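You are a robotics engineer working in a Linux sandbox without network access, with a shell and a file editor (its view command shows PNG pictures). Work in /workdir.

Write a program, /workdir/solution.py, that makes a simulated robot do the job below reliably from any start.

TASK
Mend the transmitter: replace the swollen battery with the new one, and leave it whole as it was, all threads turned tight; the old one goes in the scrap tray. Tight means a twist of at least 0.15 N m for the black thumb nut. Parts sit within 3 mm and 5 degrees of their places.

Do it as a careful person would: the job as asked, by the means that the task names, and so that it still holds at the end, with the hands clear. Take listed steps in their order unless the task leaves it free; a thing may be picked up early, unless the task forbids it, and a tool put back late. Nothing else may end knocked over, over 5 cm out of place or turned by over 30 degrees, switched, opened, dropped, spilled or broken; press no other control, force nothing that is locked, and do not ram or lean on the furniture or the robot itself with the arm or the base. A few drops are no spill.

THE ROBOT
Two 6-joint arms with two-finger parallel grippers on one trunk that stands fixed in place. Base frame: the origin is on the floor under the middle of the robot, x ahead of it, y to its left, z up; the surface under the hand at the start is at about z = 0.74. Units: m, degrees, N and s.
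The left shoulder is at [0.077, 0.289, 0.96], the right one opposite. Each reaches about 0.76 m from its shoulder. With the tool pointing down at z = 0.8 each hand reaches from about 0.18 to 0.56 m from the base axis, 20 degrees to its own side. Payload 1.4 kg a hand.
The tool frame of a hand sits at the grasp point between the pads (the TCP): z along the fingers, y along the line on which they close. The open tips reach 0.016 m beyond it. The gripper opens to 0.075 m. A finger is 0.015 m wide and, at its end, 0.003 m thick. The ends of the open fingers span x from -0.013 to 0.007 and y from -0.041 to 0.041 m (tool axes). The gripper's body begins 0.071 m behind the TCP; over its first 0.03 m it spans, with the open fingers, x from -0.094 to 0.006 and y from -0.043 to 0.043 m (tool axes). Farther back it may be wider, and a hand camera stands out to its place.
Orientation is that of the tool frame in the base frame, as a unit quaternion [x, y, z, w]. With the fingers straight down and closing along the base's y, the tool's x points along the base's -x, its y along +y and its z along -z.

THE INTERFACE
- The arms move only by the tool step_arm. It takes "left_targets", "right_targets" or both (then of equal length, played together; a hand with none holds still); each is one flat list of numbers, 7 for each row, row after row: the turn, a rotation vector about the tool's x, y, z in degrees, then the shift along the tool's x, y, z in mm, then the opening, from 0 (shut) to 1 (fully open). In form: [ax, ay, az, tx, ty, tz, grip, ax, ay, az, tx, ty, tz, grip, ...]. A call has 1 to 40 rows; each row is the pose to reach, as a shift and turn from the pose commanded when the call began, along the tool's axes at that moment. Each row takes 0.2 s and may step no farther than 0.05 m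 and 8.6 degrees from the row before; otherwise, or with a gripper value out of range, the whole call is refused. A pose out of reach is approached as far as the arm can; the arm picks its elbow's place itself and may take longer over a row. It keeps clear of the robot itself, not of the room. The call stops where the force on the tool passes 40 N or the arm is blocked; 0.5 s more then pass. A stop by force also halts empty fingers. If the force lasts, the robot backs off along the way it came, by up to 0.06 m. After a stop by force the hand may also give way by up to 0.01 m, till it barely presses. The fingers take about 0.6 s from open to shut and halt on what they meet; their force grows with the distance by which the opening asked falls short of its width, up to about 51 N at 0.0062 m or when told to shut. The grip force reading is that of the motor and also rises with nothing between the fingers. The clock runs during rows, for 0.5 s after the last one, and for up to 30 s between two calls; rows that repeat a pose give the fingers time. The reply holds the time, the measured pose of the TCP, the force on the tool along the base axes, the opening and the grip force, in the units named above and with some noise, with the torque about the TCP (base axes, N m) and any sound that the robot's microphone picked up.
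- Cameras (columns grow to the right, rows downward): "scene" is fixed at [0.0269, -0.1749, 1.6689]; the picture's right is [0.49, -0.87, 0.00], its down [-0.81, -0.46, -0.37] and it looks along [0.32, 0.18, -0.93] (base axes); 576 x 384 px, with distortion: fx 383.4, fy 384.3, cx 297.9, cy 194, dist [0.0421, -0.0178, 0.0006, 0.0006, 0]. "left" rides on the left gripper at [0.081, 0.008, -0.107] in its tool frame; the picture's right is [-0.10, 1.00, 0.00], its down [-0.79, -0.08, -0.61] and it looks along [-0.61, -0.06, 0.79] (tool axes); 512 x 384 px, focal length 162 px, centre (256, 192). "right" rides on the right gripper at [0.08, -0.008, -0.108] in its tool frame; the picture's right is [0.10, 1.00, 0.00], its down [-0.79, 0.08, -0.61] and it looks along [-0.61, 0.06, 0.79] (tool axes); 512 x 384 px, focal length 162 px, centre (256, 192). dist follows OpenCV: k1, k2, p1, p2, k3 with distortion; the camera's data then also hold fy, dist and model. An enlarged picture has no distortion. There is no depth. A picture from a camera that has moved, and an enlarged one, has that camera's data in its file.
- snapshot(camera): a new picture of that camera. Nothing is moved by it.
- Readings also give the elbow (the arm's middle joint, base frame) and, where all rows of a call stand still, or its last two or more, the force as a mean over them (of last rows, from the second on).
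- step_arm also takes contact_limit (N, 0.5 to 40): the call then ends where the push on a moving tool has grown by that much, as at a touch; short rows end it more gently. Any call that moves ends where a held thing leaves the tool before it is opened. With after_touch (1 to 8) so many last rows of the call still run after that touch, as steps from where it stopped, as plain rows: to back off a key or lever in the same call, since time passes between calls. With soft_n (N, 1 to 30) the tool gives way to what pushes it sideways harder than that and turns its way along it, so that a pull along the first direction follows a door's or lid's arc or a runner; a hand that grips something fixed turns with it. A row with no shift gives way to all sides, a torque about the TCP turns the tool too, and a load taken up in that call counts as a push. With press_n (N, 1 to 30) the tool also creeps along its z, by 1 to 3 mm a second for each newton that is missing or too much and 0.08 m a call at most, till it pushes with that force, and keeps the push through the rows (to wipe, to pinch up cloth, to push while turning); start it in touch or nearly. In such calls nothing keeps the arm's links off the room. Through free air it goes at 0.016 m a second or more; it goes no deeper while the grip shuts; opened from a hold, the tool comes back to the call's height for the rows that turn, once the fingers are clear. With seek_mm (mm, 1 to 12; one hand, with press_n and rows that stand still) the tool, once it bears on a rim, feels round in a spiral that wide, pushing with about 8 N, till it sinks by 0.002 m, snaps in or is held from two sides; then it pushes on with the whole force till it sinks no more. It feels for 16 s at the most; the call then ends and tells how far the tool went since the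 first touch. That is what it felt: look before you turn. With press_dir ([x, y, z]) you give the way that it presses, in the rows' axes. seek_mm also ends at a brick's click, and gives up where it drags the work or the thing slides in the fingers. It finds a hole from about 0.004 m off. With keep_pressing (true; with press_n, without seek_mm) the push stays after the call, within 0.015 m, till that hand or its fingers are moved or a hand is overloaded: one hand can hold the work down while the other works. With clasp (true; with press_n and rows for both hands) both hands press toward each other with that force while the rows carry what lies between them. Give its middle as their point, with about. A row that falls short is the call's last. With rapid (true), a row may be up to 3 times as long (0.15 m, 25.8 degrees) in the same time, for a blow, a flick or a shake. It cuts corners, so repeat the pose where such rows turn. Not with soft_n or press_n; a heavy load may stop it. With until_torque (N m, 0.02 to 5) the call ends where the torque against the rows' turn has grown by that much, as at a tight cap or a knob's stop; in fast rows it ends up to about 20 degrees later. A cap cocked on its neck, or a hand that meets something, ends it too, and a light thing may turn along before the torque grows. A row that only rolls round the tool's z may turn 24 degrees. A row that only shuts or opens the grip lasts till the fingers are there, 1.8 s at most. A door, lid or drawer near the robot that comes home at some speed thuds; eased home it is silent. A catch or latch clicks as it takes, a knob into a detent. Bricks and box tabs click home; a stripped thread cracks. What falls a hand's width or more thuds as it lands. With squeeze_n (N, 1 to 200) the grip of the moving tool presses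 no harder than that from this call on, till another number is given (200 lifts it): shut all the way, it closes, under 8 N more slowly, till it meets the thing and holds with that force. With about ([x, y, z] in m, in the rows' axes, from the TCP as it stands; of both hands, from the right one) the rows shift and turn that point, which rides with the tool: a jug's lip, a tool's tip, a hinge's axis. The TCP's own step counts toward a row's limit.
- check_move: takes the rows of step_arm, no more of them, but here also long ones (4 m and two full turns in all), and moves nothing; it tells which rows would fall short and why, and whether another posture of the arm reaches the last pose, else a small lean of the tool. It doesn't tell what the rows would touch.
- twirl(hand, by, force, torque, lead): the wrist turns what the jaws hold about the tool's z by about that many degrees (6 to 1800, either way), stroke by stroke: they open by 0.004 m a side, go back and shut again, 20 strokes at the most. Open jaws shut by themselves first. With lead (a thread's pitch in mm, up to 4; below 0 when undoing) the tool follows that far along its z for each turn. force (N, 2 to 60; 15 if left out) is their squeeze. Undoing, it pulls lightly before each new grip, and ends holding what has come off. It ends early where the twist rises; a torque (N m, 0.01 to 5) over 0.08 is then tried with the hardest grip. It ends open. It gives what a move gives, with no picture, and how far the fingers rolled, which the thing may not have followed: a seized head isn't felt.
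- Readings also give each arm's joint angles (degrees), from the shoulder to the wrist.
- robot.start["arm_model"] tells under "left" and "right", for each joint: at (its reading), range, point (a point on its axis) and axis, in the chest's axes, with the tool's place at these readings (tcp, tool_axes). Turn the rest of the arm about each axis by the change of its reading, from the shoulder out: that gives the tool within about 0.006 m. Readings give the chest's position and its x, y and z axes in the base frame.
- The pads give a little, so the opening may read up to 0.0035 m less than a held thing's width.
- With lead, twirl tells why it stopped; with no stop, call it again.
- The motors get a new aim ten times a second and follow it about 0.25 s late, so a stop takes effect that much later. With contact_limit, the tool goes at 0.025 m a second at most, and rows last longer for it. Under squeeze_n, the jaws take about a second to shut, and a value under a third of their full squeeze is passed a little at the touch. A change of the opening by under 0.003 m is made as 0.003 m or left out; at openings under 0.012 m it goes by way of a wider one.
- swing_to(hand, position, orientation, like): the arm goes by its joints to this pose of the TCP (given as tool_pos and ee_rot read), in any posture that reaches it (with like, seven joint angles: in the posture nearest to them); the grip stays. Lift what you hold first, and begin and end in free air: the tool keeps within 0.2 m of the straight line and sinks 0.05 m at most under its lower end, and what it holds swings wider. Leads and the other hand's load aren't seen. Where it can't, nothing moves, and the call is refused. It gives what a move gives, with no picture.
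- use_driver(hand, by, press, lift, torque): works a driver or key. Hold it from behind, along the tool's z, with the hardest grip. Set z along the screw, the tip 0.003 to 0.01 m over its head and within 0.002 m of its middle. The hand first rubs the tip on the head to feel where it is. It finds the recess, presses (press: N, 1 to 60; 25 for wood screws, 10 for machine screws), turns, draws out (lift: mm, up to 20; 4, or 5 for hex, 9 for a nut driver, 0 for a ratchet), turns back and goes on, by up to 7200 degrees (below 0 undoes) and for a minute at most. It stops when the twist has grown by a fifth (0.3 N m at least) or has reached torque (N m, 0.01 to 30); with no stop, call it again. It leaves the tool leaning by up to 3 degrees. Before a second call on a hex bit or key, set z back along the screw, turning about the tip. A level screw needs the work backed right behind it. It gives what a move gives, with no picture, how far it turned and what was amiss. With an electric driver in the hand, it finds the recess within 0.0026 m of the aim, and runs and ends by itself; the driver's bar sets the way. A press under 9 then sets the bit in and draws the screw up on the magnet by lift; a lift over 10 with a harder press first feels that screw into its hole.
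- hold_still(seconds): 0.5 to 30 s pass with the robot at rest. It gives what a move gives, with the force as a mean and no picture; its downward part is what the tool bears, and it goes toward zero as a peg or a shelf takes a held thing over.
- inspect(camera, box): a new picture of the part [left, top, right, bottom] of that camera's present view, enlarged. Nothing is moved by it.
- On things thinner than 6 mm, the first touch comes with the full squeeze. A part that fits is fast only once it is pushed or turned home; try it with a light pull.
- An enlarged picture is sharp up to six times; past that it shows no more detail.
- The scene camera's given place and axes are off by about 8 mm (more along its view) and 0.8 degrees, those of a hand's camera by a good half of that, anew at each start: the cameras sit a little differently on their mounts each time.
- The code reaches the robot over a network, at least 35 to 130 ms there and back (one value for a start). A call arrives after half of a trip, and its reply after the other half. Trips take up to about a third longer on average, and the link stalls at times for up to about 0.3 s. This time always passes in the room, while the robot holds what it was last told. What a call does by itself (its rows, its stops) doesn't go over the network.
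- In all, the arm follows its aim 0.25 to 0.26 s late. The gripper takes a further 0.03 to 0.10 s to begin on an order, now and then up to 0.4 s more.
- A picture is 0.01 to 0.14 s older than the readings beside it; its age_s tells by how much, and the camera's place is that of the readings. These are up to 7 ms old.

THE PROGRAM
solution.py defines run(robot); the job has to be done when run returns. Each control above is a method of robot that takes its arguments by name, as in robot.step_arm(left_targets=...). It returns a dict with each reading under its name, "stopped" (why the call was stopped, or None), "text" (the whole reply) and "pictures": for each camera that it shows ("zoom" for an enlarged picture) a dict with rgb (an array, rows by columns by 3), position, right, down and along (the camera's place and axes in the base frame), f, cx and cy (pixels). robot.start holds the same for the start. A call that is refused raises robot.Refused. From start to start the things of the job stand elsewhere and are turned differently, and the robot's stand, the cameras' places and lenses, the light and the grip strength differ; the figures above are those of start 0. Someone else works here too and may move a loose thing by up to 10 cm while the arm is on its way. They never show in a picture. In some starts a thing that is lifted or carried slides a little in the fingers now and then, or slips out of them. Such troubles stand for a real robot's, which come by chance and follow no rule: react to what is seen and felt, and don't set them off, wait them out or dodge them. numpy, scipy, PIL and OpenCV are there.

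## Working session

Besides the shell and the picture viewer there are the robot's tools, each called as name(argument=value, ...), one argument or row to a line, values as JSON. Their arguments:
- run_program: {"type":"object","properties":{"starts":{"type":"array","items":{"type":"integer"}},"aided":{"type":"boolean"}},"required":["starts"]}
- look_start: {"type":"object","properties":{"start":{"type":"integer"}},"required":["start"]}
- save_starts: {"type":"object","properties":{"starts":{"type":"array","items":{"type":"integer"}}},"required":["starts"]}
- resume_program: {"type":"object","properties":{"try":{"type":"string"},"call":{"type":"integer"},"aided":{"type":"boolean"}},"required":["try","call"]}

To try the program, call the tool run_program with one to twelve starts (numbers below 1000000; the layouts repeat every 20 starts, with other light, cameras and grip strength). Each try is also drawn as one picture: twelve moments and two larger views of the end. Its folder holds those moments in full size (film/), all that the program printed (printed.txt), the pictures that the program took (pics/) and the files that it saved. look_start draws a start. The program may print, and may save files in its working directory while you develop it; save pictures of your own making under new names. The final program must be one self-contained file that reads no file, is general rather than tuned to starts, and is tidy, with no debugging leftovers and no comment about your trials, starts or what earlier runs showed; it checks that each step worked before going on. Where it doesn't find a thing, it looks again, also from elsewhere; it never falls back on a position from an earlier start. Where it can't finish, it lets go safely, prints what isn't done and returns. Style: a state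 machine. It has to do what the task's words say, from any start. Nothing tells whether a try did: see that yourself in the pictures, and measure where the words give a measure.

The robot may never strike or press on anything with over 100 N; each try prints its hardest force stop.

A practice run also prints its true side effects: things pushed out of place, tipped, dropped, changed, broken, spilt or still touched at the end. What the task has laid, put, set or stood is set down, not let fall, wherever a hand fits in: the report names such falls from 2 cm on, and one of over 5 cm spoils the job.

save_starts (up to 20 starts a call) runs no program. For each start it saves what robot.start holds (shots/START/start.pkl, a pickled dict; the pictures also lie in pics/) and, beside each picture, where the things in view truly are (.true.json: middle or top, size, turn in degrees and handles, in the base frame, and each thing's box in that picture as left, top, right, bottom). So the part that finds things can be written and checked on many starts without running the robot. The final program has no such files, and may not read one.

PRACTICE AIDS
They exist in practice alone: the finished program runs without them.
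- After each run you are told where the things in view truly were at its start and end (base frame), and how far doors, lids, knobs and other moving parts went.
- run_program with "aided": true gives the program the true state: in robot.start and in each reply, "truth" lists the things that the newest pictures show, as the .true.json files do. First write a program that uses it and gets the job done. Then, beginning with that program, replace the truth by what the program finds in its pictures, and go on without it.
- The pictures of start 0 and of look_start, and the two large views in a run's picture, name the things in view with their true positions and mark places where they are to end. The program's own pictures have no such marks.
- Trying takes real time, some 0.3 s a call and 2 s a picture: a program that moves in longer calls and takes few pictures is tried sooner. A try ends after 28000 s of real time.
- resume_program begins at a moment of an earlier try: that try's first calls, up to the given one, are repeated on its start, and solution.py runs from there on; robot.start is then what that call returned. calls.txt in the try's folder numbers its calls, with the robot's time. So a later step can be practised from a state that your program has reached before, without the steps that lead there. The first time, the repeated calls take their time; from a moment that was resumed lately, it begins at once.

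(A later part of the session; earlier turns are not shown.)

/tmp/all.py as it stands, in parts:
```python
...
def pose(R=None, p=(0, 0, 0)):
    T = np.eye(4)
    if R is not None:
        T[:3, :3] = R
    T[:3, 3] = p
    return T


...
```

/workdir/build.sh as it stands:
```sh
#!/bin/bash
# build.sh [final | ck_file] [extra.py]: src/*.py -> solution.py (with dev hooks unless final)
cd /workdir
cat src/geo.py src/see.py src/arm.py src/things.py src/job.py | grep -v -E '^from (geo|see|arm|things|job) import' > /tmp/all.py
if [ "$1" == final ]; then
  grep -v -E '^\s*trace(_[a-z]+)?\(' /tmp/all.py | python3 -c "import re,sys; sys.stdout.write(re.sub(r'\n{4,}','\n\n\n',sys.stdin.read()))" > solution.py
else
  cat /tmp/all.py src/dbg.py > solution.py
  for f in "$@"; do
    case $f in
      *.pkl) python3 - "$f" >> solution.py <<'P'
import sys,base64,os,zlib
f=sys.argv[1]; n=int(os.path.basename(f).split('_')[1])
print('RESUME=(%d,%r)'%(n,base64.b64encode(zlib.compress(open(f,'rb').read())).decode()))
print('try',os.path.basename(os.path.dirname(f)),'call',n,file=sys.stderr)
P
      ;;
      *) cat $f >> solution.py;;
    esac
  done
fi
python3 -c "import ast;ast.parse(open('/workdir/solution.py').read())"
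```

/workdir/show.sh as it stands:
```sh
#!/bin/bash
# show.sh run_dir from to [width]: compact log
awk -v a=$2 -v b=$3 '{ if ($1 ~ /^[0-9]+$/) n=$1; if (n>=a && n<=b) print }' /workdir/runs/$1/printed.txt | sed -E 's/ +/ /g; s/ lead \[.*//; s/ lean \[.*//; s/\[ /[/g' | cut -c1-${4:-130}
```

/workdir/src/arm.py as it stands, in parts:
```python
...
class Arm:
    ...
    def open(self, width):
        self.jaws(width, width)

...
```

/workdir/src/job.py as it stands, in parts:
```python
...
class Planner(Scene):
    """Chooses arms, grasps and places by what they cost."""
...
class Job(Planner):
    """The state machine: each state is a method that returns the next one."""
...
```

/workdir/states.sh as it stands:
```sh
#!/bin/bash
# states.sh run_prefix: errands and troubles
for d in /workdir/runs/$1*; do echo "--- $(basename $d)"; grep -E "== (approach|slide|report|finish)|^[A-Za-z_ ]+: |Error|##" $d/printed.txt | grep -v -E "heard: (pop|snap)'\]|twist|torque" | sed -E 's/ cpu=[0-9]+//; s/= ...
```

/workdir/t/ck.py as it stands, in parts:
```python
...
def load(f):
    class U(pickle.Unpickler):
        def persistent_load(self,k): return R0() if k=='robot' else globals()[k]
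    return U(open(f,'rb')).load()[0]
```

```bash
cd /workdir && cat src/geo.py src/see.py
```

```text
"""Swap the battery of the transmitter.

Lengths are in mm, angles in degrees, poses are 4x4 matrices in the base frame. The frame of a
thing has its origin in the middle of its underside; on the transmitter, y points to the antennas.
The hand cameras measure every thing by fitting its edges. The job is the state machine in Job.
"""
import contextlib
import itertools

import cv2
import numpy as np
from scipy.spatial import ConvexHull
from scipy.spatial.transform import Rotation

TABLE = 740.0


class Trouble(Exception):
    """A step did not work."""


# ---------------------------------------------------------------- geometry

def pose(R=None, p=(0, 0, 0)):
    T = np.eye(4)
    if R is not None:
        T[:3, :3] = R
    T[:3, 3] = p
    return T


def inv(T):
    return pose(T[:3, :3].T, -T[:3, :3].T @ T[:3, 3])


def turn(vector):
    return cv2.Rodrigues(np.radians(np.asarray(vector, float)))[0]


def turn_of(T):
    return Rotation.from_matrix(T[:3, :3]).as_rotvec(degrees=True)


def flat(x, y, z, yaw=0.0):
    """A level pose, or a stack of them where the arguments are arrays."""
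    x, y, z, yaw = np.broadcast_arrays(x, y, z, np.radians(yaw))
    T = np.zeros(x.shape + (4, 4)) + np.eye(4)
    T[..., 0, 0] = T[..., 1, 1] = np.cos(yaw)
    T[..., 1, 0], T[..., 0, 1] = np.sin(yaw), -np.sin(yaw)
    T[..., :3, 3] = np.stack([x, y, z], -1)
    return T


def raised(T, height):
    return flat(0, 0, height) @ T


def yaw_of(T):
    return np.degrees(np.arctan2(T[1, 0], T[0, 0]))


def tilt_of(T):
    return np.degrees(np.arccos(np.clip(T[2, 2], -1, 1)))


def gap(A, B):
    """The distance of two poses along the table."""
    return np.linalg.norm(A[..., :2, 3] - B[..., :2, 3], axis=-1)


def apply(T, points):
    return np.asarray(points, float) @ np.swapaxes(T[..., :3, :3], -1, -2) + (T[:3, 3] if T.ndim == 2 else T[..., None, :3, 3])


def line(start, goal, step):
    """Poses from start to goal, at most step apart."""
    v, d = turn_of(goal @ inv(start)), goal[:3, 3] - start[:3, 3]
    n = int(np.ceil(max(1, np.linalg.norm(v) / 6.5, np.linalg.norm(d) / step)))
    return np.array([pose(turn(v * k) @ start[:3, :3], start[:3, 3] + d * k) for k in np.arange(1, n + 1) / n])


def box(x, y, w, h, r=0.0, n=3):
    """The outline of a rectangle whose corners are rounded with radius r."""
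    corners = []
    for k, (sx, sy) in enumerate([(1, 1), (-1, 1), (-1, -1), (1, -1)]):
        a = np.radians(90 * k + np.linspace(0, 90, n + 1 if r else 1))
        corners += list(np.c_[x + sx * (w / 2 - r) + r * np.cos(a), y + sy * (h / 2 - r) + r * np.sin(a)])
    return np.array(corners)


def disc(x, y, r, n=24):
    a = np.arange(n) * 2 * np.pi / n
    return np.c_[x + r * np.cos(a), y + r * np.sin(a)]


def at_height(outline, *heights):
    return np.vstack([np.c_[outline, np.full(len(outline), z)] for z in heights])


def solid(points):
    """The bounding planes of a convex body."""
    return np.unique(ConvexHull(points).equations.round(4), axis=0)


def hidden(planes, eye, points):
    """Whether the solid lies between the eye and each point."""
    start, slope = points @ planes[:, :3].T + planes[:, 3] + 0.15, (eye - points) @ planes[:, :3].T
    t = -start / np.where(slope == 0, 1e-9, slope)
    return np.where(slope < 0, t, 0.0).max(1).clip(0) < np.where(slope >= 0, t, 1.0).min(1).clip(None, 1)


DOWN = pose(turn([0, 180, 0]))
from geo import *


# ---------------------------------------------------------------- seeing

# Weights of red, green and blue under which the inside of an edge is brighter than its outside.
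LIGHT = np.array([1, 1, 1]) / 3
WHITE = np.array([0.7, 0.3, 0.0])
BLUE = np.array([0.0, -1.0, 0.72])
ORANGE = np.array([1.0, 0.0, -1.0])
GREEN = np.array([-0.5, 1.0, -0.5])
LEAF = np.array([-0.6, 0.9, -0.6])
RED = np.array([1.0, -1.0, 0.0])
BEIGE = np.array([0.0, 1.0, -0.75])


class View:
    """A picture of a hand camera."""

    def __init__(self, picture):
        self.rgb, self.f = picture['rgb'], picture['f']
        self.centre = np.array([picture['cx'], picture['cy']]) - 0.5
        axes = np.array([picture['right'], picture['down'], picture['along']]).T
        self.told = pose(Rotation.from_matrix(axes).as_matrix(), 1000 * np.array(picture['position']))
        self.size = np.array(self.rgb.shape[1::-1])
        self.blurs = {}

    def smooth(self, sigma):
        if sigma not in self.blurs:
            self.blurs[sigma] = cv2.GaussianBlur(self.rgb.astype(np.float32), (0, 0), sigma)
        return self.blurs[sigma]

    def project(self, points):
        return points[..., :2] / np.maximum(points[..., 2:], 1.0) * self.f + self.centre

    def shows(self, points, covers=()):
        """Which points lie in the picture and behind none of the covers: pairs of solids and their pose."""
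        uv = self.project(points)
        ok = (points[:, 2] > 20) & (uv > 3).all(1) & (uv < self.size - 4).all(1)
        for solids, T in covers:
            back = inv(T)
            for planes in solids:
                ok[ok] = ~hidden(planes, back[:3, 3], apply(back, points[ok]))
        return ok

    def mask(self, colour):
        """The pixels of a named colour, told by the logarithms of their ratios."""
        r, g, b = np.log(self.smooth(0.6) + 4).transpose(2, 0, 1)
        warm, cold, bright = r - g, b - g, np.maximum(r, np.maximum(g, b))
        top = (warm < -0.13) & (cold > 0.08) & (cold < 0.42)
        bright -= np.median(bright[top]) if top.mean() > 0.05 else 5.1
        return {'table': top & (bright > -1.1),
                'white': (np.abs(warm) < 0.12) & (np.abs(cold) < 0.12) & (bright > -0.35),
                'orange': (warm > 0.3) & (warm < 0.95) & (cold < -0.45),
                'green': (warm < -0.15) & (cold < -0.1),
                'red': (warm > 0.6) & (cold > -0.35),
                'blue': (cold > 0.52) & (cold + warm > 0.1),
                'black': (bright < -1.15) | ((np.abs(warm) < 0.13) & (np.abs(cold) < 0.25) & (bright < -0.4))}[colour]

    def blobs(self, colour):
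        """The ray to each patch of a colour, and its area at unit distance."""
        _, _, stats, middles = cv2.connectedComponentsWithStats(self.mask(colour).astype(np.uint8))
        return [(np.append((uv - self.centre) / self.f, 1), area / self.f ** 2)
                for uv, area in zip(middles[1:], stats[1:, 4]) if area >= 6]


def sample(image, uv):
    uv = uv.astype(np.float32)
    return cv2.remap(image, uv[..., 0], uv[..., 1], cv2.INTER_LINEAR, borderMode=cv2.BORDER_REPLICATE)


class Shape:
    """What a thing looks like: edge points, bodies that show a silhouette, and solids that hide."""

    def __init__(self):
        self.points, self.tangents, self.contrasts = np.zeros((3, 0, 3))
        self.bodies, self.solids = [], []

    def edge(self, corners, contrast, step=3.0, closed=True):
        for a, b in zip(corners, np.roll(corners, -1, 0) if closed else corners[1:]):
            length = np.linalg.norm(b - a)
            n = max(1, round(length / step))
            self.points = np.vstack([self.points, a + (b - a) * (np.arange(n)[:, None] + 0.5) / n])
            self.tangents = np.vstack([self.tangents, np.tile((b - a) / length, (n, 1))])
            self.contrasts = np.vstack([self.contrasts, np.tile(contrast, (n, 1))])
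        return self

    def loop(self, outline, z, contrast, step=3.0):
        return self.edge(at_height(outline, z), contrast, step)

    def body(self, contrast, step, *pieces):
        """Add a body, given by the corners of its convex pieces."""
        self.bodies.append((contrast, step, pieces))
        return self

    def block(self, outline, bottom, top):
        self.solids.append(solid(at_height(outline, bottom, top)))
        return self

    def add(self, other, T):
        self.points = np.vstack([self.points, apply(T, other.points)])
        self.tangents = np.vstack([self.tangents, other.tangents @ T[:3, :3].T])
        self.contrasts = np.vstack([self.contrasts, other.contrasts])
        self.bodies += [(contrast, step, [apply(T, piece) for piece in pieces]) for contrast, step, pieces in other.bodies]
        self.solids += [planes @ inv(T) for planes in other.solids]
        return self

    def seen_from(self, eye):
        """The shape with the silhouettes of its bodies turned into edges."""
        seen = Shape().add(self, np.eye(4))
        for contrast, step, pieces in self.bodies:
            ahead = pieces[0].mean(0) - eye
            right = np.cross(ahead, [0.01, 0.02, 1.0])

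            def image(points):
                rays = (points - eye) @ np.array([right, np.cross(right, ahead), ahead]).T
                return rays / rays[:, 2:]

            hulls = [ConvexHull(image(piece)[:, :2]) for piece in pieces]
            for piece, hull in zip(pieces, hulls):
                rim = Shape().edge(piece[hull.vertices], contrast, step)
                outer = np.all([(image(rim.points) @ other.equations.T).max(1) > -1e-6 for other in hulls], 0)
                rim.points, rim.tangents, rim.contrasts = rim.points[outer], rim.tangents[outer], rim.contrasts[outer]
                seen.add(rim, np.eye(4))
        return seen


def edges_in(view, shape, T, covers=()):
    """The visible edge points of a shape at T: their indices, pixels and inward normals."""
    points = apply(T, shape.points)
    i = np.flatnonzero(view.shows(points, [(shape.solids, T), *covers]))
    uv = view.project(points[i])
    along = view.project(points[i] + 0.1 * shape.tangents[i] @ T[:3, :3].T) - uv
    return i, uv, np.c_[along[:, 1], -along[:, 0]] / (np.linalg.norm(along, axis=1)[:, None] + 1e-9)


def match(view, uv, normals, contrasts, reach):
    """The offset along each normal to the nearest good edge, and its strength."""
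    step = 0.5 if reach <= 8 else 1.0
    s = np.arange(-reach - 2 * step, reach + 2.01 * step, step)
    colours = sample(view.smooth(0.7 if reach <= 8 else 1.2), uv[:, None] + s[None, :, None] * normals[:, None])
    level = np.einsum('nsc,nc->ns', colours, contrasts)
    rise = (level[:, 2:] - level[:, :-2]) / (2 * step)
    a, b, c, s = rise[:, :-2], rise[:, 1:-1], rise[:, 2:], s[2:-2]
    merit = np.where((b >= a) & (b > c), np.sqrt(b.clip(0)) * np.exp(-0.5 * (s / (0.7 * reach)) ** 2), 0)
    n, k = np.arange(len(uv)), merit.argmax(1)
    a, b, c = a[n, k], b[n, k], c[n, k]
    offset = s[k] + step * 0.5 * (a - c) / np.minimum(a - 2 * b + c, -1e-6)
    return offset.clip(-reach, reach), np.where(merit[n, k] > 0, b, 0)


def fit(view, shape, start, covers, doubt, reaches):
    """The pose, in the camera's frame, that lays the shape on the picture's edges, and the share that fits.

    doubt tells how far the start may be off in each shift and turn, along the shape's axes."""
    T, firm = start, 1 / np.square(doubt)
    for reach in reaches:
        i, uv, normals = edges_in(view, shape, T, covers)
        if len(i) < 8:
            return T, 0.0
        offset, strength = match(view, uv, normals, shape.contrasts[i], reach)
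        found, trust = uv + offset[:, None] * normals, (strength / 4).clip(0, 1) ** 2
        for _ in range(5):
            P = apply(T, shape.points[i])
            error = ((found - view.project(P)) * normals).sum(1)
            slope = np.c_[normals, -(normals * P[:, :2]).sum(1) / P[:, 2]] * view.f / P[:, 2:] @ T[:3, :3]
            J = np.c_[slope, np.radians(np.cross(shape.points[i], slope))]
            weight = trust * (P[:, 2] / view.f / (1 + (error / (0.25 * reach)) ** 2) / 0.6) ** 2
            back = inv(T) @ start
            d = np.linalg.solve(J.T @ (J * weight[:, None]) + np.diag(firm),
                                J.T @ (weight * error) + firm * np.r_[back[:3, 3], turn_of(back)])
            T = T @ pose(turn(d[3:]), d[:3])
    return T, float(np.mean(trust * (np.abs(error) < np.maximum(1.3, 0.5 * view.f / P[:, 2]))))


def scan(view, shape, T, covers, span, yaws):
    """The likeliest poses of the shape within span of T in its own plane, turned by any of the yaws."""
    middle = shape.seen_from(inv(T)[:3, 3]).points
    scale = view.f / max(apply(T, middle.mean(0))[2], 20)
    step = max(1.0, min(3.0, np.linalg.norm(middle.std(0)) / 8), 1.5 / scale, span / 40)
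    sigma = round(max(1.0, 0.6 * step * scale), 1)
    gx, gy = (cv2.Sobel(view.smooth(sigma), -1, *d) * sigma / 8 for d in ((1, 0), (0, 1)))
    s = np.arange(-np.ceil(span / step), np.ceil(span / step) + 1) * step
    shifts = np.array([(x, y, 0) for x in s for y in s if np.hypot(x, y) <= span + step])
    found = []
    for yaw in yaws:
        S = T @ flat(0, 0, 0, yaw)
        seen = shape.seen_from(inv(S)[:3, 3])
        i, _, normals = edges_in(view, seen, S, covers)
        if len(i) < 8:
            continue
        some = np.linspace(0, len(i) - 1, min(len(i), 160)).astype(int)
        i, normals = i[some], normals[some]
        uv = view.project(apply(S, seen.points[i]) + (shifts @ S[:3, :3].T)[:, None])
        rise = np.einsum('snc,nc->sn', sample(gx, uv) * normals[:, :1] + sample(gy, uv) * normals[:, 1:], seen.contrasts[i])
        rise[((uv < 0) | (uv > view.size)).any(2)] = 0
        score = np.tanh(rise / 12).mean(1)
        found.append((score.max(), S @ pose(None, shifts[score.argmax()])))
    return [S for _, S in sorted(found, key=lambda f: -f[0])[:3]]


def locate(view, shape, guess, covers, doubt, span=0, yaws=(0,)):
    """The best fit of the shape near a guess, and its quality."""
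    best = guess, 0.0

    def starts():
        yield from scan(view, shape, guess, covers, span, yaws) if span else [guess]
        yield from scan(view, shape, best[0], covers, 8, (-3, 0, 3))
        for rise in (1.2, -1.2) if span else ():
            farther = 1 + rise * doubt[2] / min(guess[:3, 2] @ guess[:3, 3], -50)
            yield from scan(view, shape, pose(guess[:3, :3], farther * guess[:3, 3]), covers, span, yaws)[:2]

    for start in starts():
        for reaches in ((14, 10, 7, 5, 3, 3), (7, 5, 3, 3)):
            found = fit(view, shape.seen_from(inv(start)[:3, 3]), start, covers, doubt, reaches)
            if found[1] > 1.05 * best[1]:
                best = found
            if best[1] > 0.8:
                return best
    return best
```

```bash
cd /workdir && cat > x/far.py <<'E'
import random
PAD = 2500
STOP = lambda job, name: job.troubles >= 6 or job.errands > 45
_picks, _lift = Planner.picks, Job.lift
def picks(self, arm, part, grasps):
    if part is not self.body and part.place == 'loose' and not part.lie and not isinstance(part, (Battery, Pad)) and getattr(part, 'lifts', 0) == 1:
        far = [g for g in grasps if any(g is f for f in part.far_grasps)]
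        if not far: return []
        out = _picks(self, arm, part, far)
        out = [o for o in out if o[0] < 70]
        random.Random(str(part.pose.round(-1))).shuffle(out)
        return [(10, g) for _, g in out]
    return _picks(self, arm, part, grasps)
def lift(self):
    self.part.lifts = getattr(self.part, 'lifts', 0) + 1
    return _lift(self)
Planner.picks, Job.lift = picks, lift
E
./build.sh x/far.py; awk 'length>140' src/*.py | grep -v trace | head
```

```text
    if isinstance(x, np.ndarray) and x.shape == (4, 4): return f'[{x[0,3]:.1f} {x[1,3]:.1f} {x[2,3]:.1f} y{yaw_of(x):.1f} t{min(tilt_of(x),180-tilt_of(x)):.1f}]'
    print(f'{Dev.robot.calls:4d}     . {a.side[0]} t{r["time_s"]:.0f}', fmt(a.tool), 'F', np.array(r[a.side + '_ft_force']), 'Mz', r[a.side + '_wrist_torque'][2], f'w{a.width:.1f}', 'lead', np.array2string(a.aim - a.q, precision=2))
            cv2.circle(im, tuple(np.round(((p + 0.5) * k - 0.5) * 8).astype(int)), 9, (0, 255, 0) if abs(o) < 1.3 and s > 3 else (0, 0, 255), -1, cv2.LINE_AA, 3)
    Dev.logs.append(dict(call=Dev.robot.calls, name=name, rgb=cv2.imencode('.png', view.rgb)[1], f=view.f, centre=view.centre, guess=guess, T=T, covers=covers, quality=quality, tool=arm.tool, mount=arm.mount))
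            extra = [l for l in out['text'].split('\n') if l and not l.startswith(('left_', 'right_', 'chest', 'time', 'left joints', 'right joints', 'stops so'))]
    pickle.dump([(a.side, a.true(read) @ a.mount, cv2.imencode('.png', v.rgb)[1], a.covers()) for a, read, v in views], open('survey.pkl', 'wb'))
    im[top.to_edge > 0] = (150, 110, 80); im[top.bare] = (220, 160, 110); im[top.white] = (200, 200, 200); im[top.to_tall == 0] = (200, 100, 220)
```

run_program(
  starts=[113,118,7,4],
  aided=true,
)

```text
start 113: the program ran to its end; ended at 1568 s after 2176 calls; force stops 0; side effects: rc nut is still touched; picture: runs/039_start113/film.png
truly, at the start (base frame, m): transmitter housing middle [0.368, 0.163, 0.766], turned -96.0 degrees; screen board middle [0.33, 0.167, 0.774], turned -96.0 degrees; orange key pad middle [0.299, 0.171, 0.776], turned -96.0 degrees; white face plate middle [0.33, 0.167, 0.785], turned -96.0 degrees; new battery middle [0.48, -0.013, 0.749], turned -156.0 degrees; black thumb nut middle [0.297, 0.233, 0.786], turned -96.0 degrees; black thumb nut middle [0.284, 0.11, 0.786], turned -96.0 degrees; blue stick knob middle [0.352, 0.223, 0.79], turned -96.0 degrees; blue stick knob middle [0.34, 0.108, 0.79], turned -96.0 degrees; scrap top [0.268, -0.049, 0.744], turned -91.0 degrees; scrap tray middle [0.268, -0.049, 0.754], turned -91.0 degrees; leaflet middle [0.688, -0.045, 0.873], turned -82.0 degrees
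truly, at the end (base frame, m): transmitter housing middle [0.363, 0.165, 0.766], turned -95.0 degrees; screen board middle [0.325, 0.168, 0.774], turned -96.0 degrees; orange key pad middle [0.293, 0.172, 0.776], turned -95.0 degrees; white face plate middle [0.326, 0.168, 0.786], turned -96.0 degrees; black thumb nut middle [0.296, 0.235, 0.802], turned -103.0 degrees; black thumb nut middle [0.514, 0.194, 0.747], turned 4.0 degrees; blue stick knob middle [0.517, 0.252, 0.749], turned -95.0 degrees; blue stick knob middle [0.336, 0.503, 0.749], turned -32.0 degrees; swollen battery middle [0.272, -0.048, 0.753], turned -154.0 degrees; scrap top [0.275, -0.046, 0.744], turned -91.0 degrees; scrap tray middle [0.275, -0.046, 0.754], turned -91.0 degrees

start 118: the program ran to its end; ended at 1222 s after 1040 calls; force stops 0; side effects: none; picture: runs/039_start118/film.png
truly, at the start (base frame, m): transmitter housing middle [0.39, 0.302, 0.766], turned -117.0 degrees; screen board middle [0.357, 0.32, 0.774], turned -117.0 degrees; orange key pad middle [0.329, 0.334, 0.776], turned -117.0 degrees; white face plate middle [0.357, 0.32, 0.785], turned -117.0 degrees; new battery middle [0.23, 0.106, 0.749], turned -70.0 degrees; black thumb nut middle [0.35, 0.393, 0.786], turned -117.0 degrees; black thumb nut middle [0.293, 0.283, 0.786], turned -117.0 degrees; blue stick knob middle [0.398, 0.364, 0.79], turned -117.0 degrees; blue stick knob middle [0.345, 0.261, 0.79], turned -117.0 degrees; scrap top [0.285, -0.12, 0.744], turned -90.0 degrees; scrap tray middle [0.285, -0.12, 0.754], turned -90.0 degrees; leaflet middle [0.664, 0.169, 0.873], turned -90.0 degrees
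truly, at the end (base frame, m): transmitter housing middle [0.383, 0.306, 0.766], turned -116.0 degrees; screen board middle [0.349, 0.323, 0.774], turned -116.0 degrees; orange key pad middle [0.321, 0.337, 0.776], turned -116.0 degrees; white face plate middle [0.35, 0.322, 0.785], turned -116.0 degrees; black thumb nut middle [0.341, 0.396, 0.786], turned -45.0 degrees; black thumb nut middle [0.287, 0.284, 0.786], turned -52.0 degrees; blue stick knob middle [0.389, 0.367, 0.79], turned -115.0 degrees; blue stick knob middle [0.339, 0.263, 0.79], turned -119.0 degrees; swollen battery middle [0.284, -0.119, 0.753], turned 151.0 degrees; scrap top [0.285, -0.12, 0.744], turned -90.0 degrees; scrap tray middle [0.285, -0.12, 0.754], turned -90.0 degrees

start 7: the program ran to its end; ended at 1259 s after 984 calls; force stops 0; side effects: none; picture: runs/039_start7/film.png
truly, at the start (base frame, m): transmitter housing middle [0.452, 0.298, 0.766], turned -122.0 degrees; screen board middle [0.42, 0.318, 0.774], turned -122.0 degrees; orange key pad middle [0.393, 0.335, 0.776], turned -122.0 degrees; white face plate middle [0.42, 0.318, 0.785], turned -122.0 degrees; new battery middle [0.443, 0.093, 0.749], turned 94.0 degrees; black thumb nut middle [0.419, 0.392, 0.786], turned -122.0 degrees; black thumb nut middle [0.353, 0.287, 0.786], turned -122.0 degrees; blue stick knob middle [0.464, 0.359, 0.79], turned -122.0 degrees; blue stick knob middle [0.403, 0.261, 0.79], turned -122.0 degrees; scrap top [0.477, -0.092, 0.744], turned 91.0 degrees; scrap tray middle [0.477, -0.092, 0.754], turned 91.0 degrees
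truly, at the end (base frame, m): transmitter housing middle [0.443, 0.306, 0.766], turned -118.0 degrees; screen board middle [0.41, 0.324, 0.774], turned -118.0 degrees; orange key pad middle [0.382, 0.339, 0.776], turned -118.0 degrees; white face plate middle [0.409, 0.323, 0.785], turned -119.0 degrees; black thumb nut middle [0.404, 0.397, 0.786], turned -113.0 degrees; black thumb nut middle [0.345, 0.288, 0.786], turned -68.0 degrees; blue stick knob middle [0.452, 0.367, 0.79], turned -105.0 degrees; blue stick knob middle [0.396, 0.265, 0.79], turned -115.0 degrees; swollen battery middle [0.479, -0.096, 0.753], turned -135.0 degrees; scrap top [0.477, -0.092, 0.744], turned 91.0 degrees; scrap tray middle [0.477, -0.092, 0.754], turned 91.0 degrees

start 4: the program ran to its end; ended at 1314 s after 1044 calls; force stops 0; side effects: none; picture: runs/039_start4/film.png
truly, at the start (base frame, m): transmitter housing middle [0.498, 0.125, 0.766], turned -130.0 degrees; screen board middle [0.469, 0.149, 0.774], turned -130.0 degrees; orange key pad middle [0.445, 0.17, 0.776], turned -130.0 degrees; white face plate middle [0.469, 0.149, 0.785], turned -130.0 degrees; new battery middle [0.546, -0.11, 0.749], turned -69.0 degrees; black thumb nut middle [0.479, 0.222, 0.786], turned -130.0 degrees; black thumb nut middle [0.398, 0.128, 0.786], turned -130.0 degrees; blue stick knob middle [0.519, 0.183, 0.79], turned -130.0 degrees; blue stick knob middle [0.444, 0.095, 0.79], turned -130.0 degrees; scrap top [0.385, -0.27, 0.744], turned -90.0 degrees; scrap tray middle [0.385, -0.27, 0.754], turned -90.0 degrees
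truly, at the end (base frame, m): transmitter housing middle [0.486, 0.135, 0.766], turned -129.0 degrees; screen board middle [0.457, 0.159, 0.774], turned -129.0 degrees; orange key pad middle [0.432, 0.178, 0.776], turned -129.0 degrees; white face plate middle [0.456, 0.159, 0.785], turned -129.0 degrees; black thumb nut middle [0.465, 0.232, 0.786], turned -95.0 degrees; black thumb nut middle [0.387, 0.136, 0.786], turned -67.0 degrees; blue stick knob middle [0.506, 0.194, 0.79], turned -133.0 degrees; blue stick knob middle [0.433, 0.104, 0.79], turned -96.0 degrees; swollen battery middle [0.386, -0.272, 0.753], turned 165.0 degrees; scrap top [0.385, -0.27, 0.744], turned -90.0 degrees; scrap tray middle [0.385, -0.27, 0.754], turned -90.0 degrees
```

```bash
cd /workdir && ./states.sh 039 160; grep -n -E "plan (thumb|stick|face|screen)" runs/039_start113/printed.txt | cut -c1-150
```

```text
--- 039_start113
 26 t=46 knob table; 51 t=73 knob table; 76 t=100 nut table; 155 t=233 nut table; 228 t=360 plate table; 251 t=390 board table; 274 t=419 swollen tray; 300 t=448 new table; 319 t=470 new seat; 358 t=502 board table; 376 t=524 board seat; 419 t=554 plate table;
    432 ## step_arm ['stopped in row 4 (left hand): the held thing left the tool; the commanded pose is now the measured one']

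   carry: the plate has left the fingers
 440 t=582 plate seat;
   insert: the transmitter is not where it was
 515 t=645 plate seat; 558 t=678 nut table;
    576 ## step_arm ['stopped in row 10 (left hand): the held thing left the tool; the commanded pose is now the measured one']

   carry: the nut has left the fingers
 584 t=714 nut seat; 757 t=812 nut seat; 891 t=890 nut seat; 990 t=946 nut seat;
   insert: the nut does not go in
1298 t=1108 nut seat;1387 t=1160 nut seat;1496 t=1219 nut seat;
   insert: the nut does not go in
1772 t=1362 nut seat;1925 t=1441 nut seat;
   insert: the nut does not go in

--- 039_start118
 26 t=40 knob table; 49 t=65 knob table; 76 t=93 nut table; 153 t=221 nut table; 231 t=357 plate table;
    240 ## step_arm ['stopped in row 14 (left hand): the held thing left the tool; the commanded pose is now the measured one']

   carry: the plate has left the fingers
 248 t=410 board table; 267 t=434 swollen tray; 293 t=463 new seat; 298 t=472 new seat; 355 t=516 board table; 375 t=537 board seat; 419 t=569 plate table; 443 t=598 plate seat; 513 t=649 plate seat; 569 t=685 nut table; 594 t=717 nut seat; 641 t=755 nut seat; 720 t=880 nut table; 746 t=908 nut seat; 814 t=958 nut seat; 888 t=1082 knob table; 910 t=1106 knob seat; 962 t=1142 knob table; 986 t=1171 knob seat;
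   1038 == finish t=1214 knob seat

   1040 == report t=1222 knob seat

--- 039_start4
 26 t=40 knob table; 55 t=75 knob table; 85 t=115 nut table; 179 t=270 nut table; 271 t=423 plate table; 290 t=451 board table; 309 t=479 swollen table; 336 t=514 swollen tray; 356 t=546 new table; 375 t=571 new seat; 424 t=618 board table; 442 t=646 board seat; 490 t=685 plate table; 508 t=707 plate seat; 560 t=749 nut table; 585 t=781 nut seat; 640 t=826 nut seat; 717 t=954 nut table; 739 t=979 nut seat; 786 t=1018 nut seat; 857 t=1137 knob table; 880 t=1167 knob seat; 946 t=1218 knob table; 968 t=1248 knob seat;
   1042 == finish t=1306 knob seat

   1044 == report t=1314 knob seat

--- 039_start7
 26 t=41 knob table; 49 t=68 knob table; 73 t=96 nut table; 165 t=250 nut table; 237 t=378 plate table; 255 t=411 board table; 275 t=439 swollen tray; 300 t=468 new table; 319 t=494 new seat; 389 t=556 board table; 407 t=576 board seat; 450 t=608 plate table; 467 t=631 plate seat; 510 t=675 nut table; 536 t=708 nut seat; 588 t=754 nut seat; 668 t=888 nut table; 693 t=922 nut seat; 746 t=964 nut seat; 820 t=1094 knob table; 843 t=1122 knob seat; 903 t=1177 knob table; 927 t=1206 knob seat;
    982 == finish t=1251 knob seat

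    984 == report t=1259 knob seat

29:  26 plan stick knob table 19.43 left [-0.0 0.0 16.0 y180.0 t0.0] table
64:  51 plan stick knob table 21.06 left [-0.0 0.0 16.0 y180.0 t0.0] table
99:  76 plan thumb nut table 21.08 left [-0.0 0.0 16.0 y180.0 t0.0] table
206: 155 plan thumb nut table 21.46 left [-0.0 -0.0 16.0 y-150.0 t0.0] table
307: 228 plan face plate table 22.00 left [-0.0 -8.0 24.5 y-90.0 t20.0] table
339: 251 plan screen board table 18.92 left [-0.0 28.0 20.0 y-90.0 t0.0] table
489: 358 plan screen board seat 37.62 left [-0.0 28.0 20.0 y-90.0 t0.0] table
516: 376 plan screen board seat 12.60 left [-0.0 28.0 20.0 y-90.0 t0.0] seat
577: 419 plan face plate seat 47.42 left [-0.0 -2.5 25.5 y-90.0 t0.0] table
605: 440 plan face plate seat 23.38 left [-0.0 -8.0 24.5 y-90.0 t20.0] seat
708: 515 plan face plate seat 23.64 left [-0.0 -8.0 24.5 y-90.0 t20.0] seat
767: 558 plan thumb nut seat 36.21 left [-4.8 -2.8 17.0 y-150.0 t34.0] table
805: 584 plan thumb nut seat 16.68 left [0.0 0.0 16.0 y90.0 t0.0] seat
1035: 757 plan thumb nut seat 12.00 left [-0.0 -0.0 16.0 y-90.0 t0.0] seat
1215: 891 plan thumb nut seat 12.00 left [-0.0 -0.0 16.0 y-120.0 t0.0] seat
1346: 990 plan thumb nut seat 12.00 left [-0.0 -0.0 16.0 y-90.0 t0.0] seat
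1757:1298 plan thumb nut seat 12.00 left [-0.0 -0.0 16.0 y-150.0 t0.0] seat
1873:1387 plan thumb nut seat 12.00 left [-0.0 -0.0 16.0 y-150.0 t0.0] seat
2019:1496 plan thumb nut seat 12.00 left [-0.0 -0.0 16.0 y-150.0 t0.0] seat
2382:1772 plan thumb nut seat 12.00 left [-0.0 0.0 16.0 y180.0 t0.0] seat
2582:1925 plan thumb nut seat 12.00 left [-0.0 0.0 16.0 y180.0 t0.0] seat
```

View /workdir/runs/039_start113/film.png

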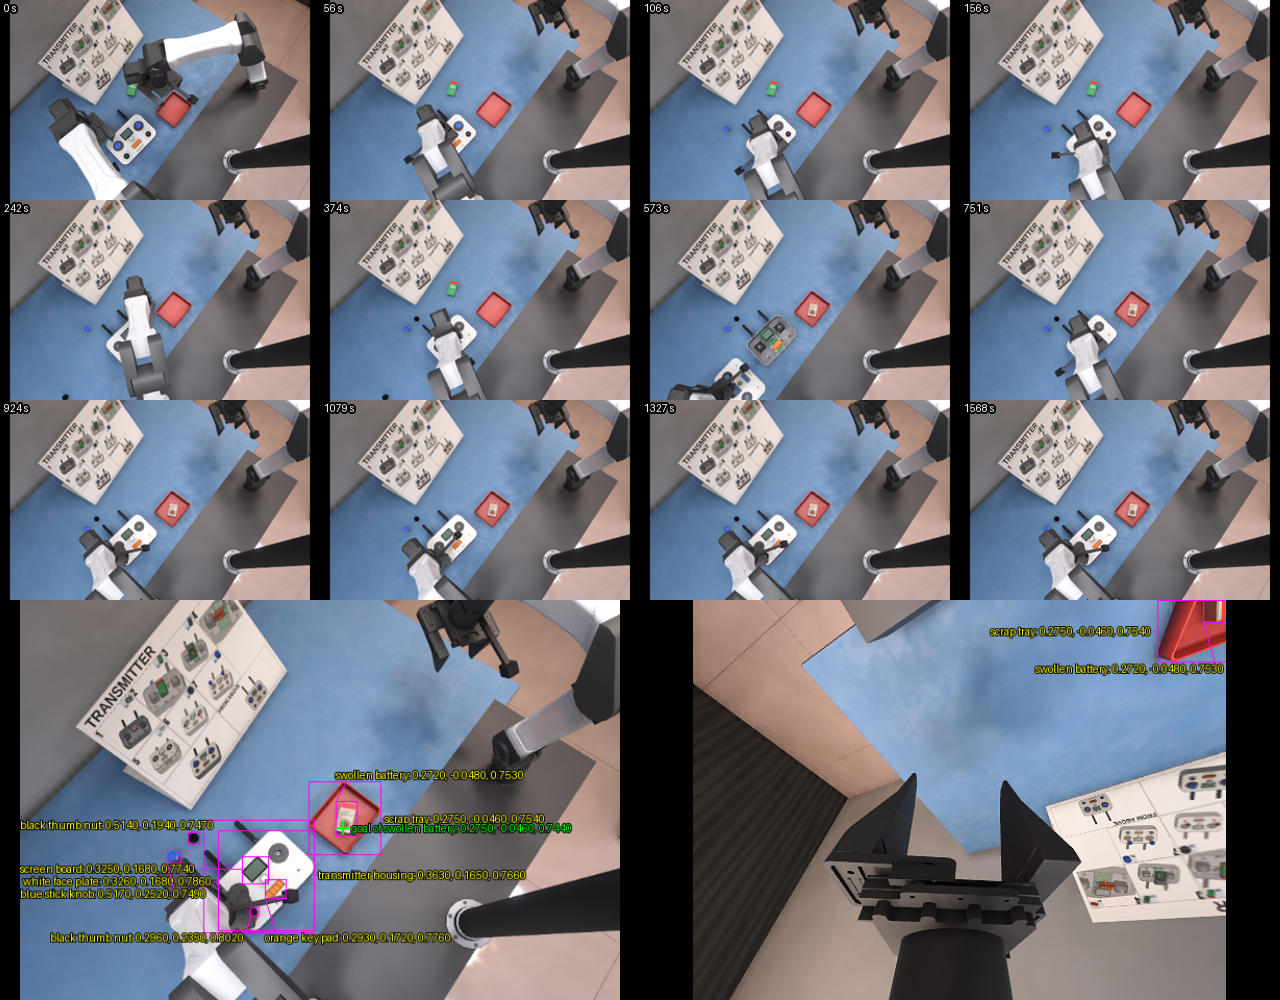

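```bash
cd /workdir && ./show.sh 039_start113 484 640 170 | grep -v -E "^ ?[0-9]+ \. " | head -120
```

```text
 485 fit track q=0.95 d [0.6 -0.4 0.1] [0. 0. -0.1] at [323.4 172.3 740.1 y-92.7 t0.0]
 485 align [1.0 2.4 22.3 y-0.3 t0.6] miss [-0.4 -0.4 -0.1 -0.1] h [4.1 3.7]
 truth white face plate [328. 166. 808.] yaw -96.0 tilt 1 rel [1.8 1.5 68. ]
 493 fit face plate q=1.00 d [0. 0. -0.] [-0. -0.1 0. ] at [322.8 172.2 791.1 y-93.0 t0.6]
 494 fit track q=0.84 d [-1. -0.1 0.1] [0. -0. 0.1] at [323.4 173.3 740.1 y-92.7 t0.0]
 494 dipped [1.1 -0.5 17.0 y-0.3 t0.6] [-0.2 -1.4]
 truth white face plate [326. 167. 803.] yaw -96.0 tilt 1 rel [1. -0.6 63. ]
 498 fit face plate q=1.00 d [0.1 -0. 0. ] [-0. -0. -0.] at [317.5 174.8 795.0 y-92.9 t1.6]
 499 fit track q=0.39 d [-0.2 0.5 0.1] [0. 0. 0.1] at [323.8 173.5 740.1 y-92.6 t0.0]
 499 align [-1.0 -6.4 20.9 y-0.3 t1.6] miss [-2.6 -9.8 -1.9 -8.4] h [4.8 2.7]
 502 fit track q=0.35 d [-0.5 0.4 0. ] [0. -0. 0.2] at [324.2 174.0 740.0 y-92.4 t0.0]
 503 fit transmitter q=0.40 d [-0.3 -4.1 1.3] [-0.7 -0.1 0.1] at [319.7 173.9 741.3 y-92.5 t0.7]
 504 fit transmitter q=0.40 d [-0.6 -4.5 1.6] [-0.9 0.7 0.6] at [319.3 174.3 741.6 y-92.0 t1.1]
insert: the transmitter is not where it was
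 504 == recover t=630 cpu=42 face plate seat
 505 == carry t=632 cpu=42 face plate table
 507 fit face plate q=1.00 d [0. 0.1 -4. ] [-0.1 -0.2 0. ] at [300.6 379.7 770.7 y0.1 t0.1]
 507 == set_down t=638 cpu=42 face plate table
 512 ground 1.99
 512 == release t=642 cpu=42 face plate table
 515 fit face plate q=1.00 d [-0.2 -0.3 0.5] [0.4 -0.1 -0.2] at [301.2 383.7 742.5 y0.0 t1.2]
 515 == plan t=645 cpu=42 face plate table
 515 plan face plate seat 23.64 left [-0.0 -8.0 24.5 y-90.0 t20.0] seat
 515 == approach t=645 cpu=42 face plate seat
 517 fit face plate q=1.00 d [-0.8 0.1 -0. ] [0. 0.1 0. ] at [300.2 382.6 740.0 y0.1 t0.1]
 517 == pick t=647 cpu=43 face plate seat
 519 fit face plate q=1.00 d [0.1 0.8 -0.1] [-0. 0. 0.1] at [300.4 383.3 739.9 y0.2 t0.0]
 522 == lift t=653 cpu=43 face plate seat
 524 fit face plate q=0.99 d [-0.7 0.3 -0.1] [0. -0.1 -0. ] at [297.8 383.7 765.0 y0.5 t0.5]
 524 == carry t=655 cpu=43 face plate seat
 526 fit face plate q=0.98 d [0. -0.1 0.1] [-0. 0. -0.] at [347.8 173.5 814.9 y-92.4 t1.0]
 527 fit transmitter q=0.88 d [4.2 -1.6 -2.5] [-1.6 -0.6 -0.1] at [322.0 169.3 737.5 y-92.7 t1.7]
 527 == insert t=660 cpu=43 face plate seat
 529 fit face plate q=1.00 d [-0. 0.1 -0.1] [-0. -0. 0.] at [326.6 169.7 803.8 y-92.8 t0.2]
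 530 fit track q=0.98 d [-1.2 -1.1 0.5] [-0. -0. 0.2] at [324.0 171.6 740.5 y-92.5 t0.0]
 530 align [1.7 2.7 29.3 y-0.3 t0.2] miss [-1.5 -4.9 -1.1 -4. ] h [11. 11.5]
 533 fit track q=0.96 d [-1.3 0.3 -0.2] [0. -0. 0.1] at [324.4 172.8 739.8 y-92.3 t0.0]
 533 align [0.7 0.2 22.1 y0.1 t0.1] miss [-0.5 -3.1 -0.3 -2.1] h [4.2 4.1]
 535 fit track q=0.95 d [-0.1 0.3 0. ] [0. -0. -0.] at [324.6 172.9 740.0 y-92.4 t0.0]
 535 align [1.2 1.8 22.4 y-0.2 t0.3] miss [-0.1 -1.1 0. -0.9] h [4.1 4.2]
 537 fit track q=0.97 d [-0.3 -0. -0. ] [0. -0. 0.1] at [324.6 173.2 740.0 y-92.3 t0.0]
 537 align [1.6 3.0 22.5 y-0.2 t0.6] miss [0.4 0.3 0.5 0.2] h [3.8 4.3]
 truth white face plate [329. 165. 807.] yaw -96.0 tilt 0 rel [2.7 2.6 67. ]
 545 fit face plate q=1.00 d [0.1 -0. -0. ] [0. 0. -0.] at [323.4 174.2 787.8 y-92.3 t1.0]
 546 fit track q=0.62 d [-0.5 -0.4 0.4] [0. -0. 0.] at [324.2 173.7 740.4 y-92.2 t0.0]
 546 dipped [-0.5 -0.9 13.4 y-0.1 t1.0] [-3.5 -4.7]
 truth white face plate [326. 168. 798.] yaw -96.0 tilt 1 rel [-0. -0.7 58. ]
 554 fit track q=0.18 d [-1.6 -5.6 -0.3] [-0. -0. -5.3] at [318.7 175.5 739.7 y-97.5 t0.0]
 554 sunk [-0.0 -0.4 0.3 y0.1 t0.6]
 truth white face plate [326. 168. 785.] yaw -96.0 tilt 0 rel [-0. -0.7 45. ]
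 555 == release t=676 cpu=44 face plate seat
 558 fit face plate q=0.95 d [0.3 0.3 0.7] [0.6 -0.3 -0. ] at [324.5 173.4 774.7 y-92.3 t0.7]
 558 seating face plate [0.3 0.3 0.7] [0.6 -0.3 -0. ]
 truth white face plate [326. 168. 786.] yaw -96.0 tilt 0 rel [-0. -0.7 46. ]
 558 == plan t=678 cpu=44 face plate seat
 558 plan thumb nut seat 36.21 left [-4.8 -2.8 17.0 y-150.0 t34.0] table
 558 == approach t=678 cpu=45 thumb nut table
 560 fit thumb nut q=1.00 d [-0.1 -4.1 4.4] [0.1 -0.2 0. ] at [397.0 498.7 749.0 y-60.0 t0.2]
 560 == pick t=684 cpu=45 thumb nut table
 562 fit thumb nut q=1.00 d [-0.6 -1.8 0.6] [0. -0.1 0. ] at [395.2 498.3 749.6 y-60.0 t0.3]
 573 fit thumb nut q=0.68 d [-0. -0.2 -0. ] [0.1 -0. 3. ] at [398.4 500.8 748.1 y-56.9 t1.4]
 573 == lift t=697 cpu=46 thumb nut table
 575 fit thumb nut q=0.89 d [-1.3 -0.3 0.4] [0.1 -0.1 -3. ] at [395.6 500.5 768.3 y-59.8 t1.4]
 575 == carry t=699 cpu=46 thumb nut table
 576 ## step_arm ['stopped in row 10 (left hand): the held thing left the tool; the commanded pose is now the measured one']
carry: the thumb nut has left the fingers
 577 == recover t=703 cpu=46 thumb nut table
 579 == find t=706 cpu=46 thumb nut table
 581 fit thumb nut q=0.79 d [-8.3 4.2 5.3] [0.1 0. 0. ] at [523.7 463.7 745.3 y0.0 t0.1]
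 581 fit thumb nut q=0.82 d [39.1 -18.2 -22.3] [0. 0.1 -0. ] at [523.0 464.0 745.7 y-0.0 t0.1]
 581 fit thumb nut q=0.67 d [-2.9 1. -1. ] [-0. 0. 117.8] at [529.1 460.4 739.0 y117.8 t0.0]
 581 fit thumb nut q=0.71 d [0.1 0.8 -2.5] [-0.1 -0. -169. ] at [532.1 460.3 737.5 y-169.0 t0.1]
 581 fit thumb nut q=0.69 d [44.5 -21.3 -28.6] [-0. 0. 120.] at [528.3 460.9 739.4 y120.0 t0.0]
 581 fit thumb nut q=0.65 d [37.4 -16.3 -25.6] [-0.1 -0.1 -68.9] at [521.3 465.9 742.4 y-68.9 t0.2]
 584 fit thumb nut q=1.00 d [-2.3 -0.6 6. ] [-0. 0. -0.] at [523.1 463.9 746.0 y-0.0 t0.0]
 584 == plan t=714 cpu=50 thumb nut table
 584 plan thumb nut seat 16.68 left [0.0 0.0 16.0 y90.0 t0.0] seat
 584 == approach t=714 cpu=50 thumb nut seat
 586 fit thumb nut q=0.90 d [-5.6 4.5 -2.7] [0. 0. 0.] at [517.5 468.4 743.2 y-0.0 t0.1]
 586 == pick t=720 cpu=50 thumb nut seat
 588 fit thumb nut q=0.92 d [-0.1 -0.7 -1.4] [0. 0. 0.] at [517.4 467.7 741.8 y-0.0 t0.1]
 598 fit thumb nut q=0.87 d [0.5 -0.7 0. ] [0.1 0. 0. ] at [515.4 468.2 741.9 y0.3 t0.2]
 598 == lift t=731 cpu=51 thumb nut seat
 600 fit thumb nut q=0.79 d [0. -0.1 0.2] [0. 0. -3.] at [513.1 466.7 761.8 y-2.7 t0.8]
 600 == carry t=733 cpu=51 thumb nut seat
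 602 fit thumb nut q=0.70 d [0. 0. -0.] [-0. 0. 0.] at [284.9 236.3 822.7 y-2.5 t0.6]
 603 fit transmitter q=0.98 d [-6.6 1.9 2.4] [0.2 1.3 1.3] at [326.3 180.2 742.4 y-90.9 t1.3]
 603 == insert t=737 cpu=51 thumb nut seat
 605 fit thumb nut q=0.77 d [-0.1 0.1 -0.1] [-0. 0. 0.] at [285.7 240.9 800.2 y-2.5 t0.3]
 606 fit track q=0.97 d [-0.2 -0.8 -2.3] [-0. 0. 0.] at [325.1 178.2 737.7 y-90.9 t0.1]
 606 align [-0.2 -0.4 23.3 y0.0 t0.2] miss [-3. -7.9] h [10.3]
 609 fit track q=0.94 d [-0.5 0. -0.1] [-0. 0. 0.2] at [325.2 178.7 739.9 y-90.7 t0.1]
 609 align [0.2 -0.9 14.4 y0.0 t0.3] miss [-0.2 -2. ] h [1.4]
 612 fit track q=0.94 d [0.5 -0.4 0. ] [-0.1 0. -0. ] at [324.8 178.2 740.0 y-90.8 t0.1]
 612 align [-1.1 -2.4 17.3 y-0.0 t0.4] miss [-2.3 -5.6] h [4.3]
 615 fit track q=0.94 d [-0. 0. -0.] [-0. 0. -0.] at [325.0 178.2 740.0 y-90.8 t0.1]
 615 align [-0.9 -1.5 16.7 y-0.0 t0.2] miss [-2. -4.3] h [3.7]
 618 fit track q=0.94 d [0.1 -0. 0.3] [-0. 0. -0.1] at [325.0 178.0 740.3 y-90.8 t0.0]
 618 align [-0.3 -0.2 16.7 y-0.0 t0.1] miss [-1.3 -3. ] h [3.7]
 620 fit track q=0.94 d [-0. 0.2 -0.5] [-0. 0. 0.1] at [325.2 178.0 739.5 y-90.8 t0.0]
 620 align [0.7 1.8 16.4 y-0.0 t0.4] miss [-0.3 -0.7] h [3.4]
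 622 fit track q=0.93 d [-0.4 0.2 0.1] [-0. 0. 0.1] at [325.4 178.4 740.1 y-90.7 t0.0]
 622 align [0.7 1.9 16.4 y-0.0 t0.4] miss [-0.3 -0.6] h [3.4]
 624 fit track q=0.94 d [-0.1 0.1 -0. ] [-0. -0. 0.] at [325.5 178.5 740.0 y-90.6 t0.0]
 624 align [0.7 2.0 16.4 y-0.0 t0.4] miss [-0.3 -0.6] h [3.4]
 626 fit track q=0.94 d [-0.4 0.2 -0.1] [-0. 0. 0.] at [325.7 178.9 739.9 y-90.6 t0.0]
 626 align [0.7 2.2 16.5 y-0.0 t0.4] miss [-0.3 -0.4] h [3.5]
 truth black thumb nut [294. 230. 802.] yaw 167.0 tilt 179 rel [-58.3 -39. 62. ]
 633 fit thumb nut q=0.83 d [0. -0.1 0.1] [0. 0. 0.] at [286.9 241.5 793.3 y-3.5 t0.8]
 634 fit track q=0.94 d [-0.3 -0.2 0.3] [-0. 0. 0.] at [325.5 179.3 740.3 y-90.6 t0.0]
 634 dipped [0.1 0.8 14.1 y-0.0 t0.8] [1.1]
 truth black thumb nut [293. 231. 799.] yaw 167.0 tilt 178 rel [-59.2 -40.1 59. ]
 638 fit thumb nut q=0.73 d [-0. 0. -0.] [-0. 0. 0.] at [286.5 241.9 797.7 y-3.5 t0.7]
 639 fit track q=0.95 d [-0.2 0.2 0. ] [-0. 0. 0.1] at [325.7 179.4 740.0 y-90.5 t0.0]
 639 align [-0.2 0.3 18.7 y-0.0 t0.7] miss [-1.8 -3.9] h [5.7]
```

```bash
cd /workdir && cat t/base.py; cat mont.py; python3 - <<'E'
import pickle,cv2,numpy as np
L=pickle.load(open('/workdir/runs/039_start113/log.pkl','rb'))
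ims=[]
for c in (560,562,573,575,584,586,588,598,600,602,605,633):
    l=[x for x in L if x['call']==c][0]
    im=cv2.imdecode(l['rgb'],1)[...,::-1]
    p=l['T']@np.array([0,0,7,1]); uv=p[:2]/p[2]*l['f']+l['centre']; r=int(22*l['f']/p[2])
    im=cv2.copyMakeBorder(im,200,200,200,200,0); u,v=(uv+200).astype(int)
    cr=cv2.resize(im[v-r:v+r,u-r:u+r],(300,300),interpolation=cv2.INTER_CUBIC)
    cr=(255*(cr/255.)**0.5).astype(np.uint8)
    cv2.putText(cr,str(c),(5,20),0,0.7,(0,255,255),2); ims.append(cr)
cv2.imwrite('/workdir/m.png',np.vstack([np.hstack(ims[i:i+4]) for i in (0,4,8)]))
E
```

```text
import sys; sys.path.insert(0,'/workdir/src')
import builtins
src=''.join(l for f in ('geo','see','arm','things','job','dbg') if __import__('os').path.exists(f'/workdir/src/{f}.py') for l in open(f'/workdir/src/{f}.py') if not l.startswith(('from geo ','from see ','from arm ','from things ')))
exec(compile(src,'all','exec'))
def sheet(ims,cols,w,path='/workdir/m.png'):
    ims=[cv2.resize(i,(w,w*3//4),interpolation=cv2.INTER_AREA) for i in ims]
    while len(ims)%cols: ims.append(ims[0]*0)
    cv2.imwrite(path,np.vstack([np.hstack(ims[i:i+cols]) for i in range(0,len(ims),cols)]))
def logged(e):
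    v=View.__new__(View); v.rgb=cv2.imdecode(e['rgb'],1); v.f=e['f']; v.centre=e['centre']; v.size=np.array(v.rgb.shape[1::-1]); v.blurs={}
    return v
import json,glob
def things(k):
    out={}
    for f in sorted(glob.glob(f'/workdir/shots/{k%20}/pics/*.true.json')):
        d=json.load(open(f)); d=d if isinstance(d,list) else d.get('things',d)
        for t in d: out.setdefault(t['name'],t)
    return out
def true_pose(k,name):
    d=things(k).get(name)
    return d and flat(d['centre'][0]*1000,d['centre'][1]*1000,740,d['yaw'])
import sys, cv2, numpy as np
def montage(files, out, cols=4, w=480, labels=None):
    ims=[]
    for i,f in enumerate(files):
        im=cv2.imread(f) if isinstance(f,str) else f
        h=int(im.shape[0]*w/im.shape[1]); im=cv2.resize(im,(w,h),interpolation=cv2.INTER_AREA)
        t=labels[i] if labels else (f.split('/')[-1] if isinstance(f,str) else str(i))
        cv2.putText(im,t,(3,14),cv2.FONT_HERSHEY_SIMPLEX,0.45,(0,255,255),1)
        ims.append(im)
    H=max(i.shape[0] for i in ims)
    ims=[cv2.copyMakeBorder(i,0,H-i.shape[0],0,0,cv2.BORDER_CONSTANT) for i in ims]
    while len(ims)%cols: ims.append(np.zeros_like(ims[0]))
    cv2.imwrite(out,np.vstack([np.hstack(ims[i:i+cols]) for i in range(0,len(ims),cols)]))
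if __name__=='__main__':
    montage(sys.argv[4:],sys.argv[1],int(sys.argv[2]),int(sys.argv[3]))
```

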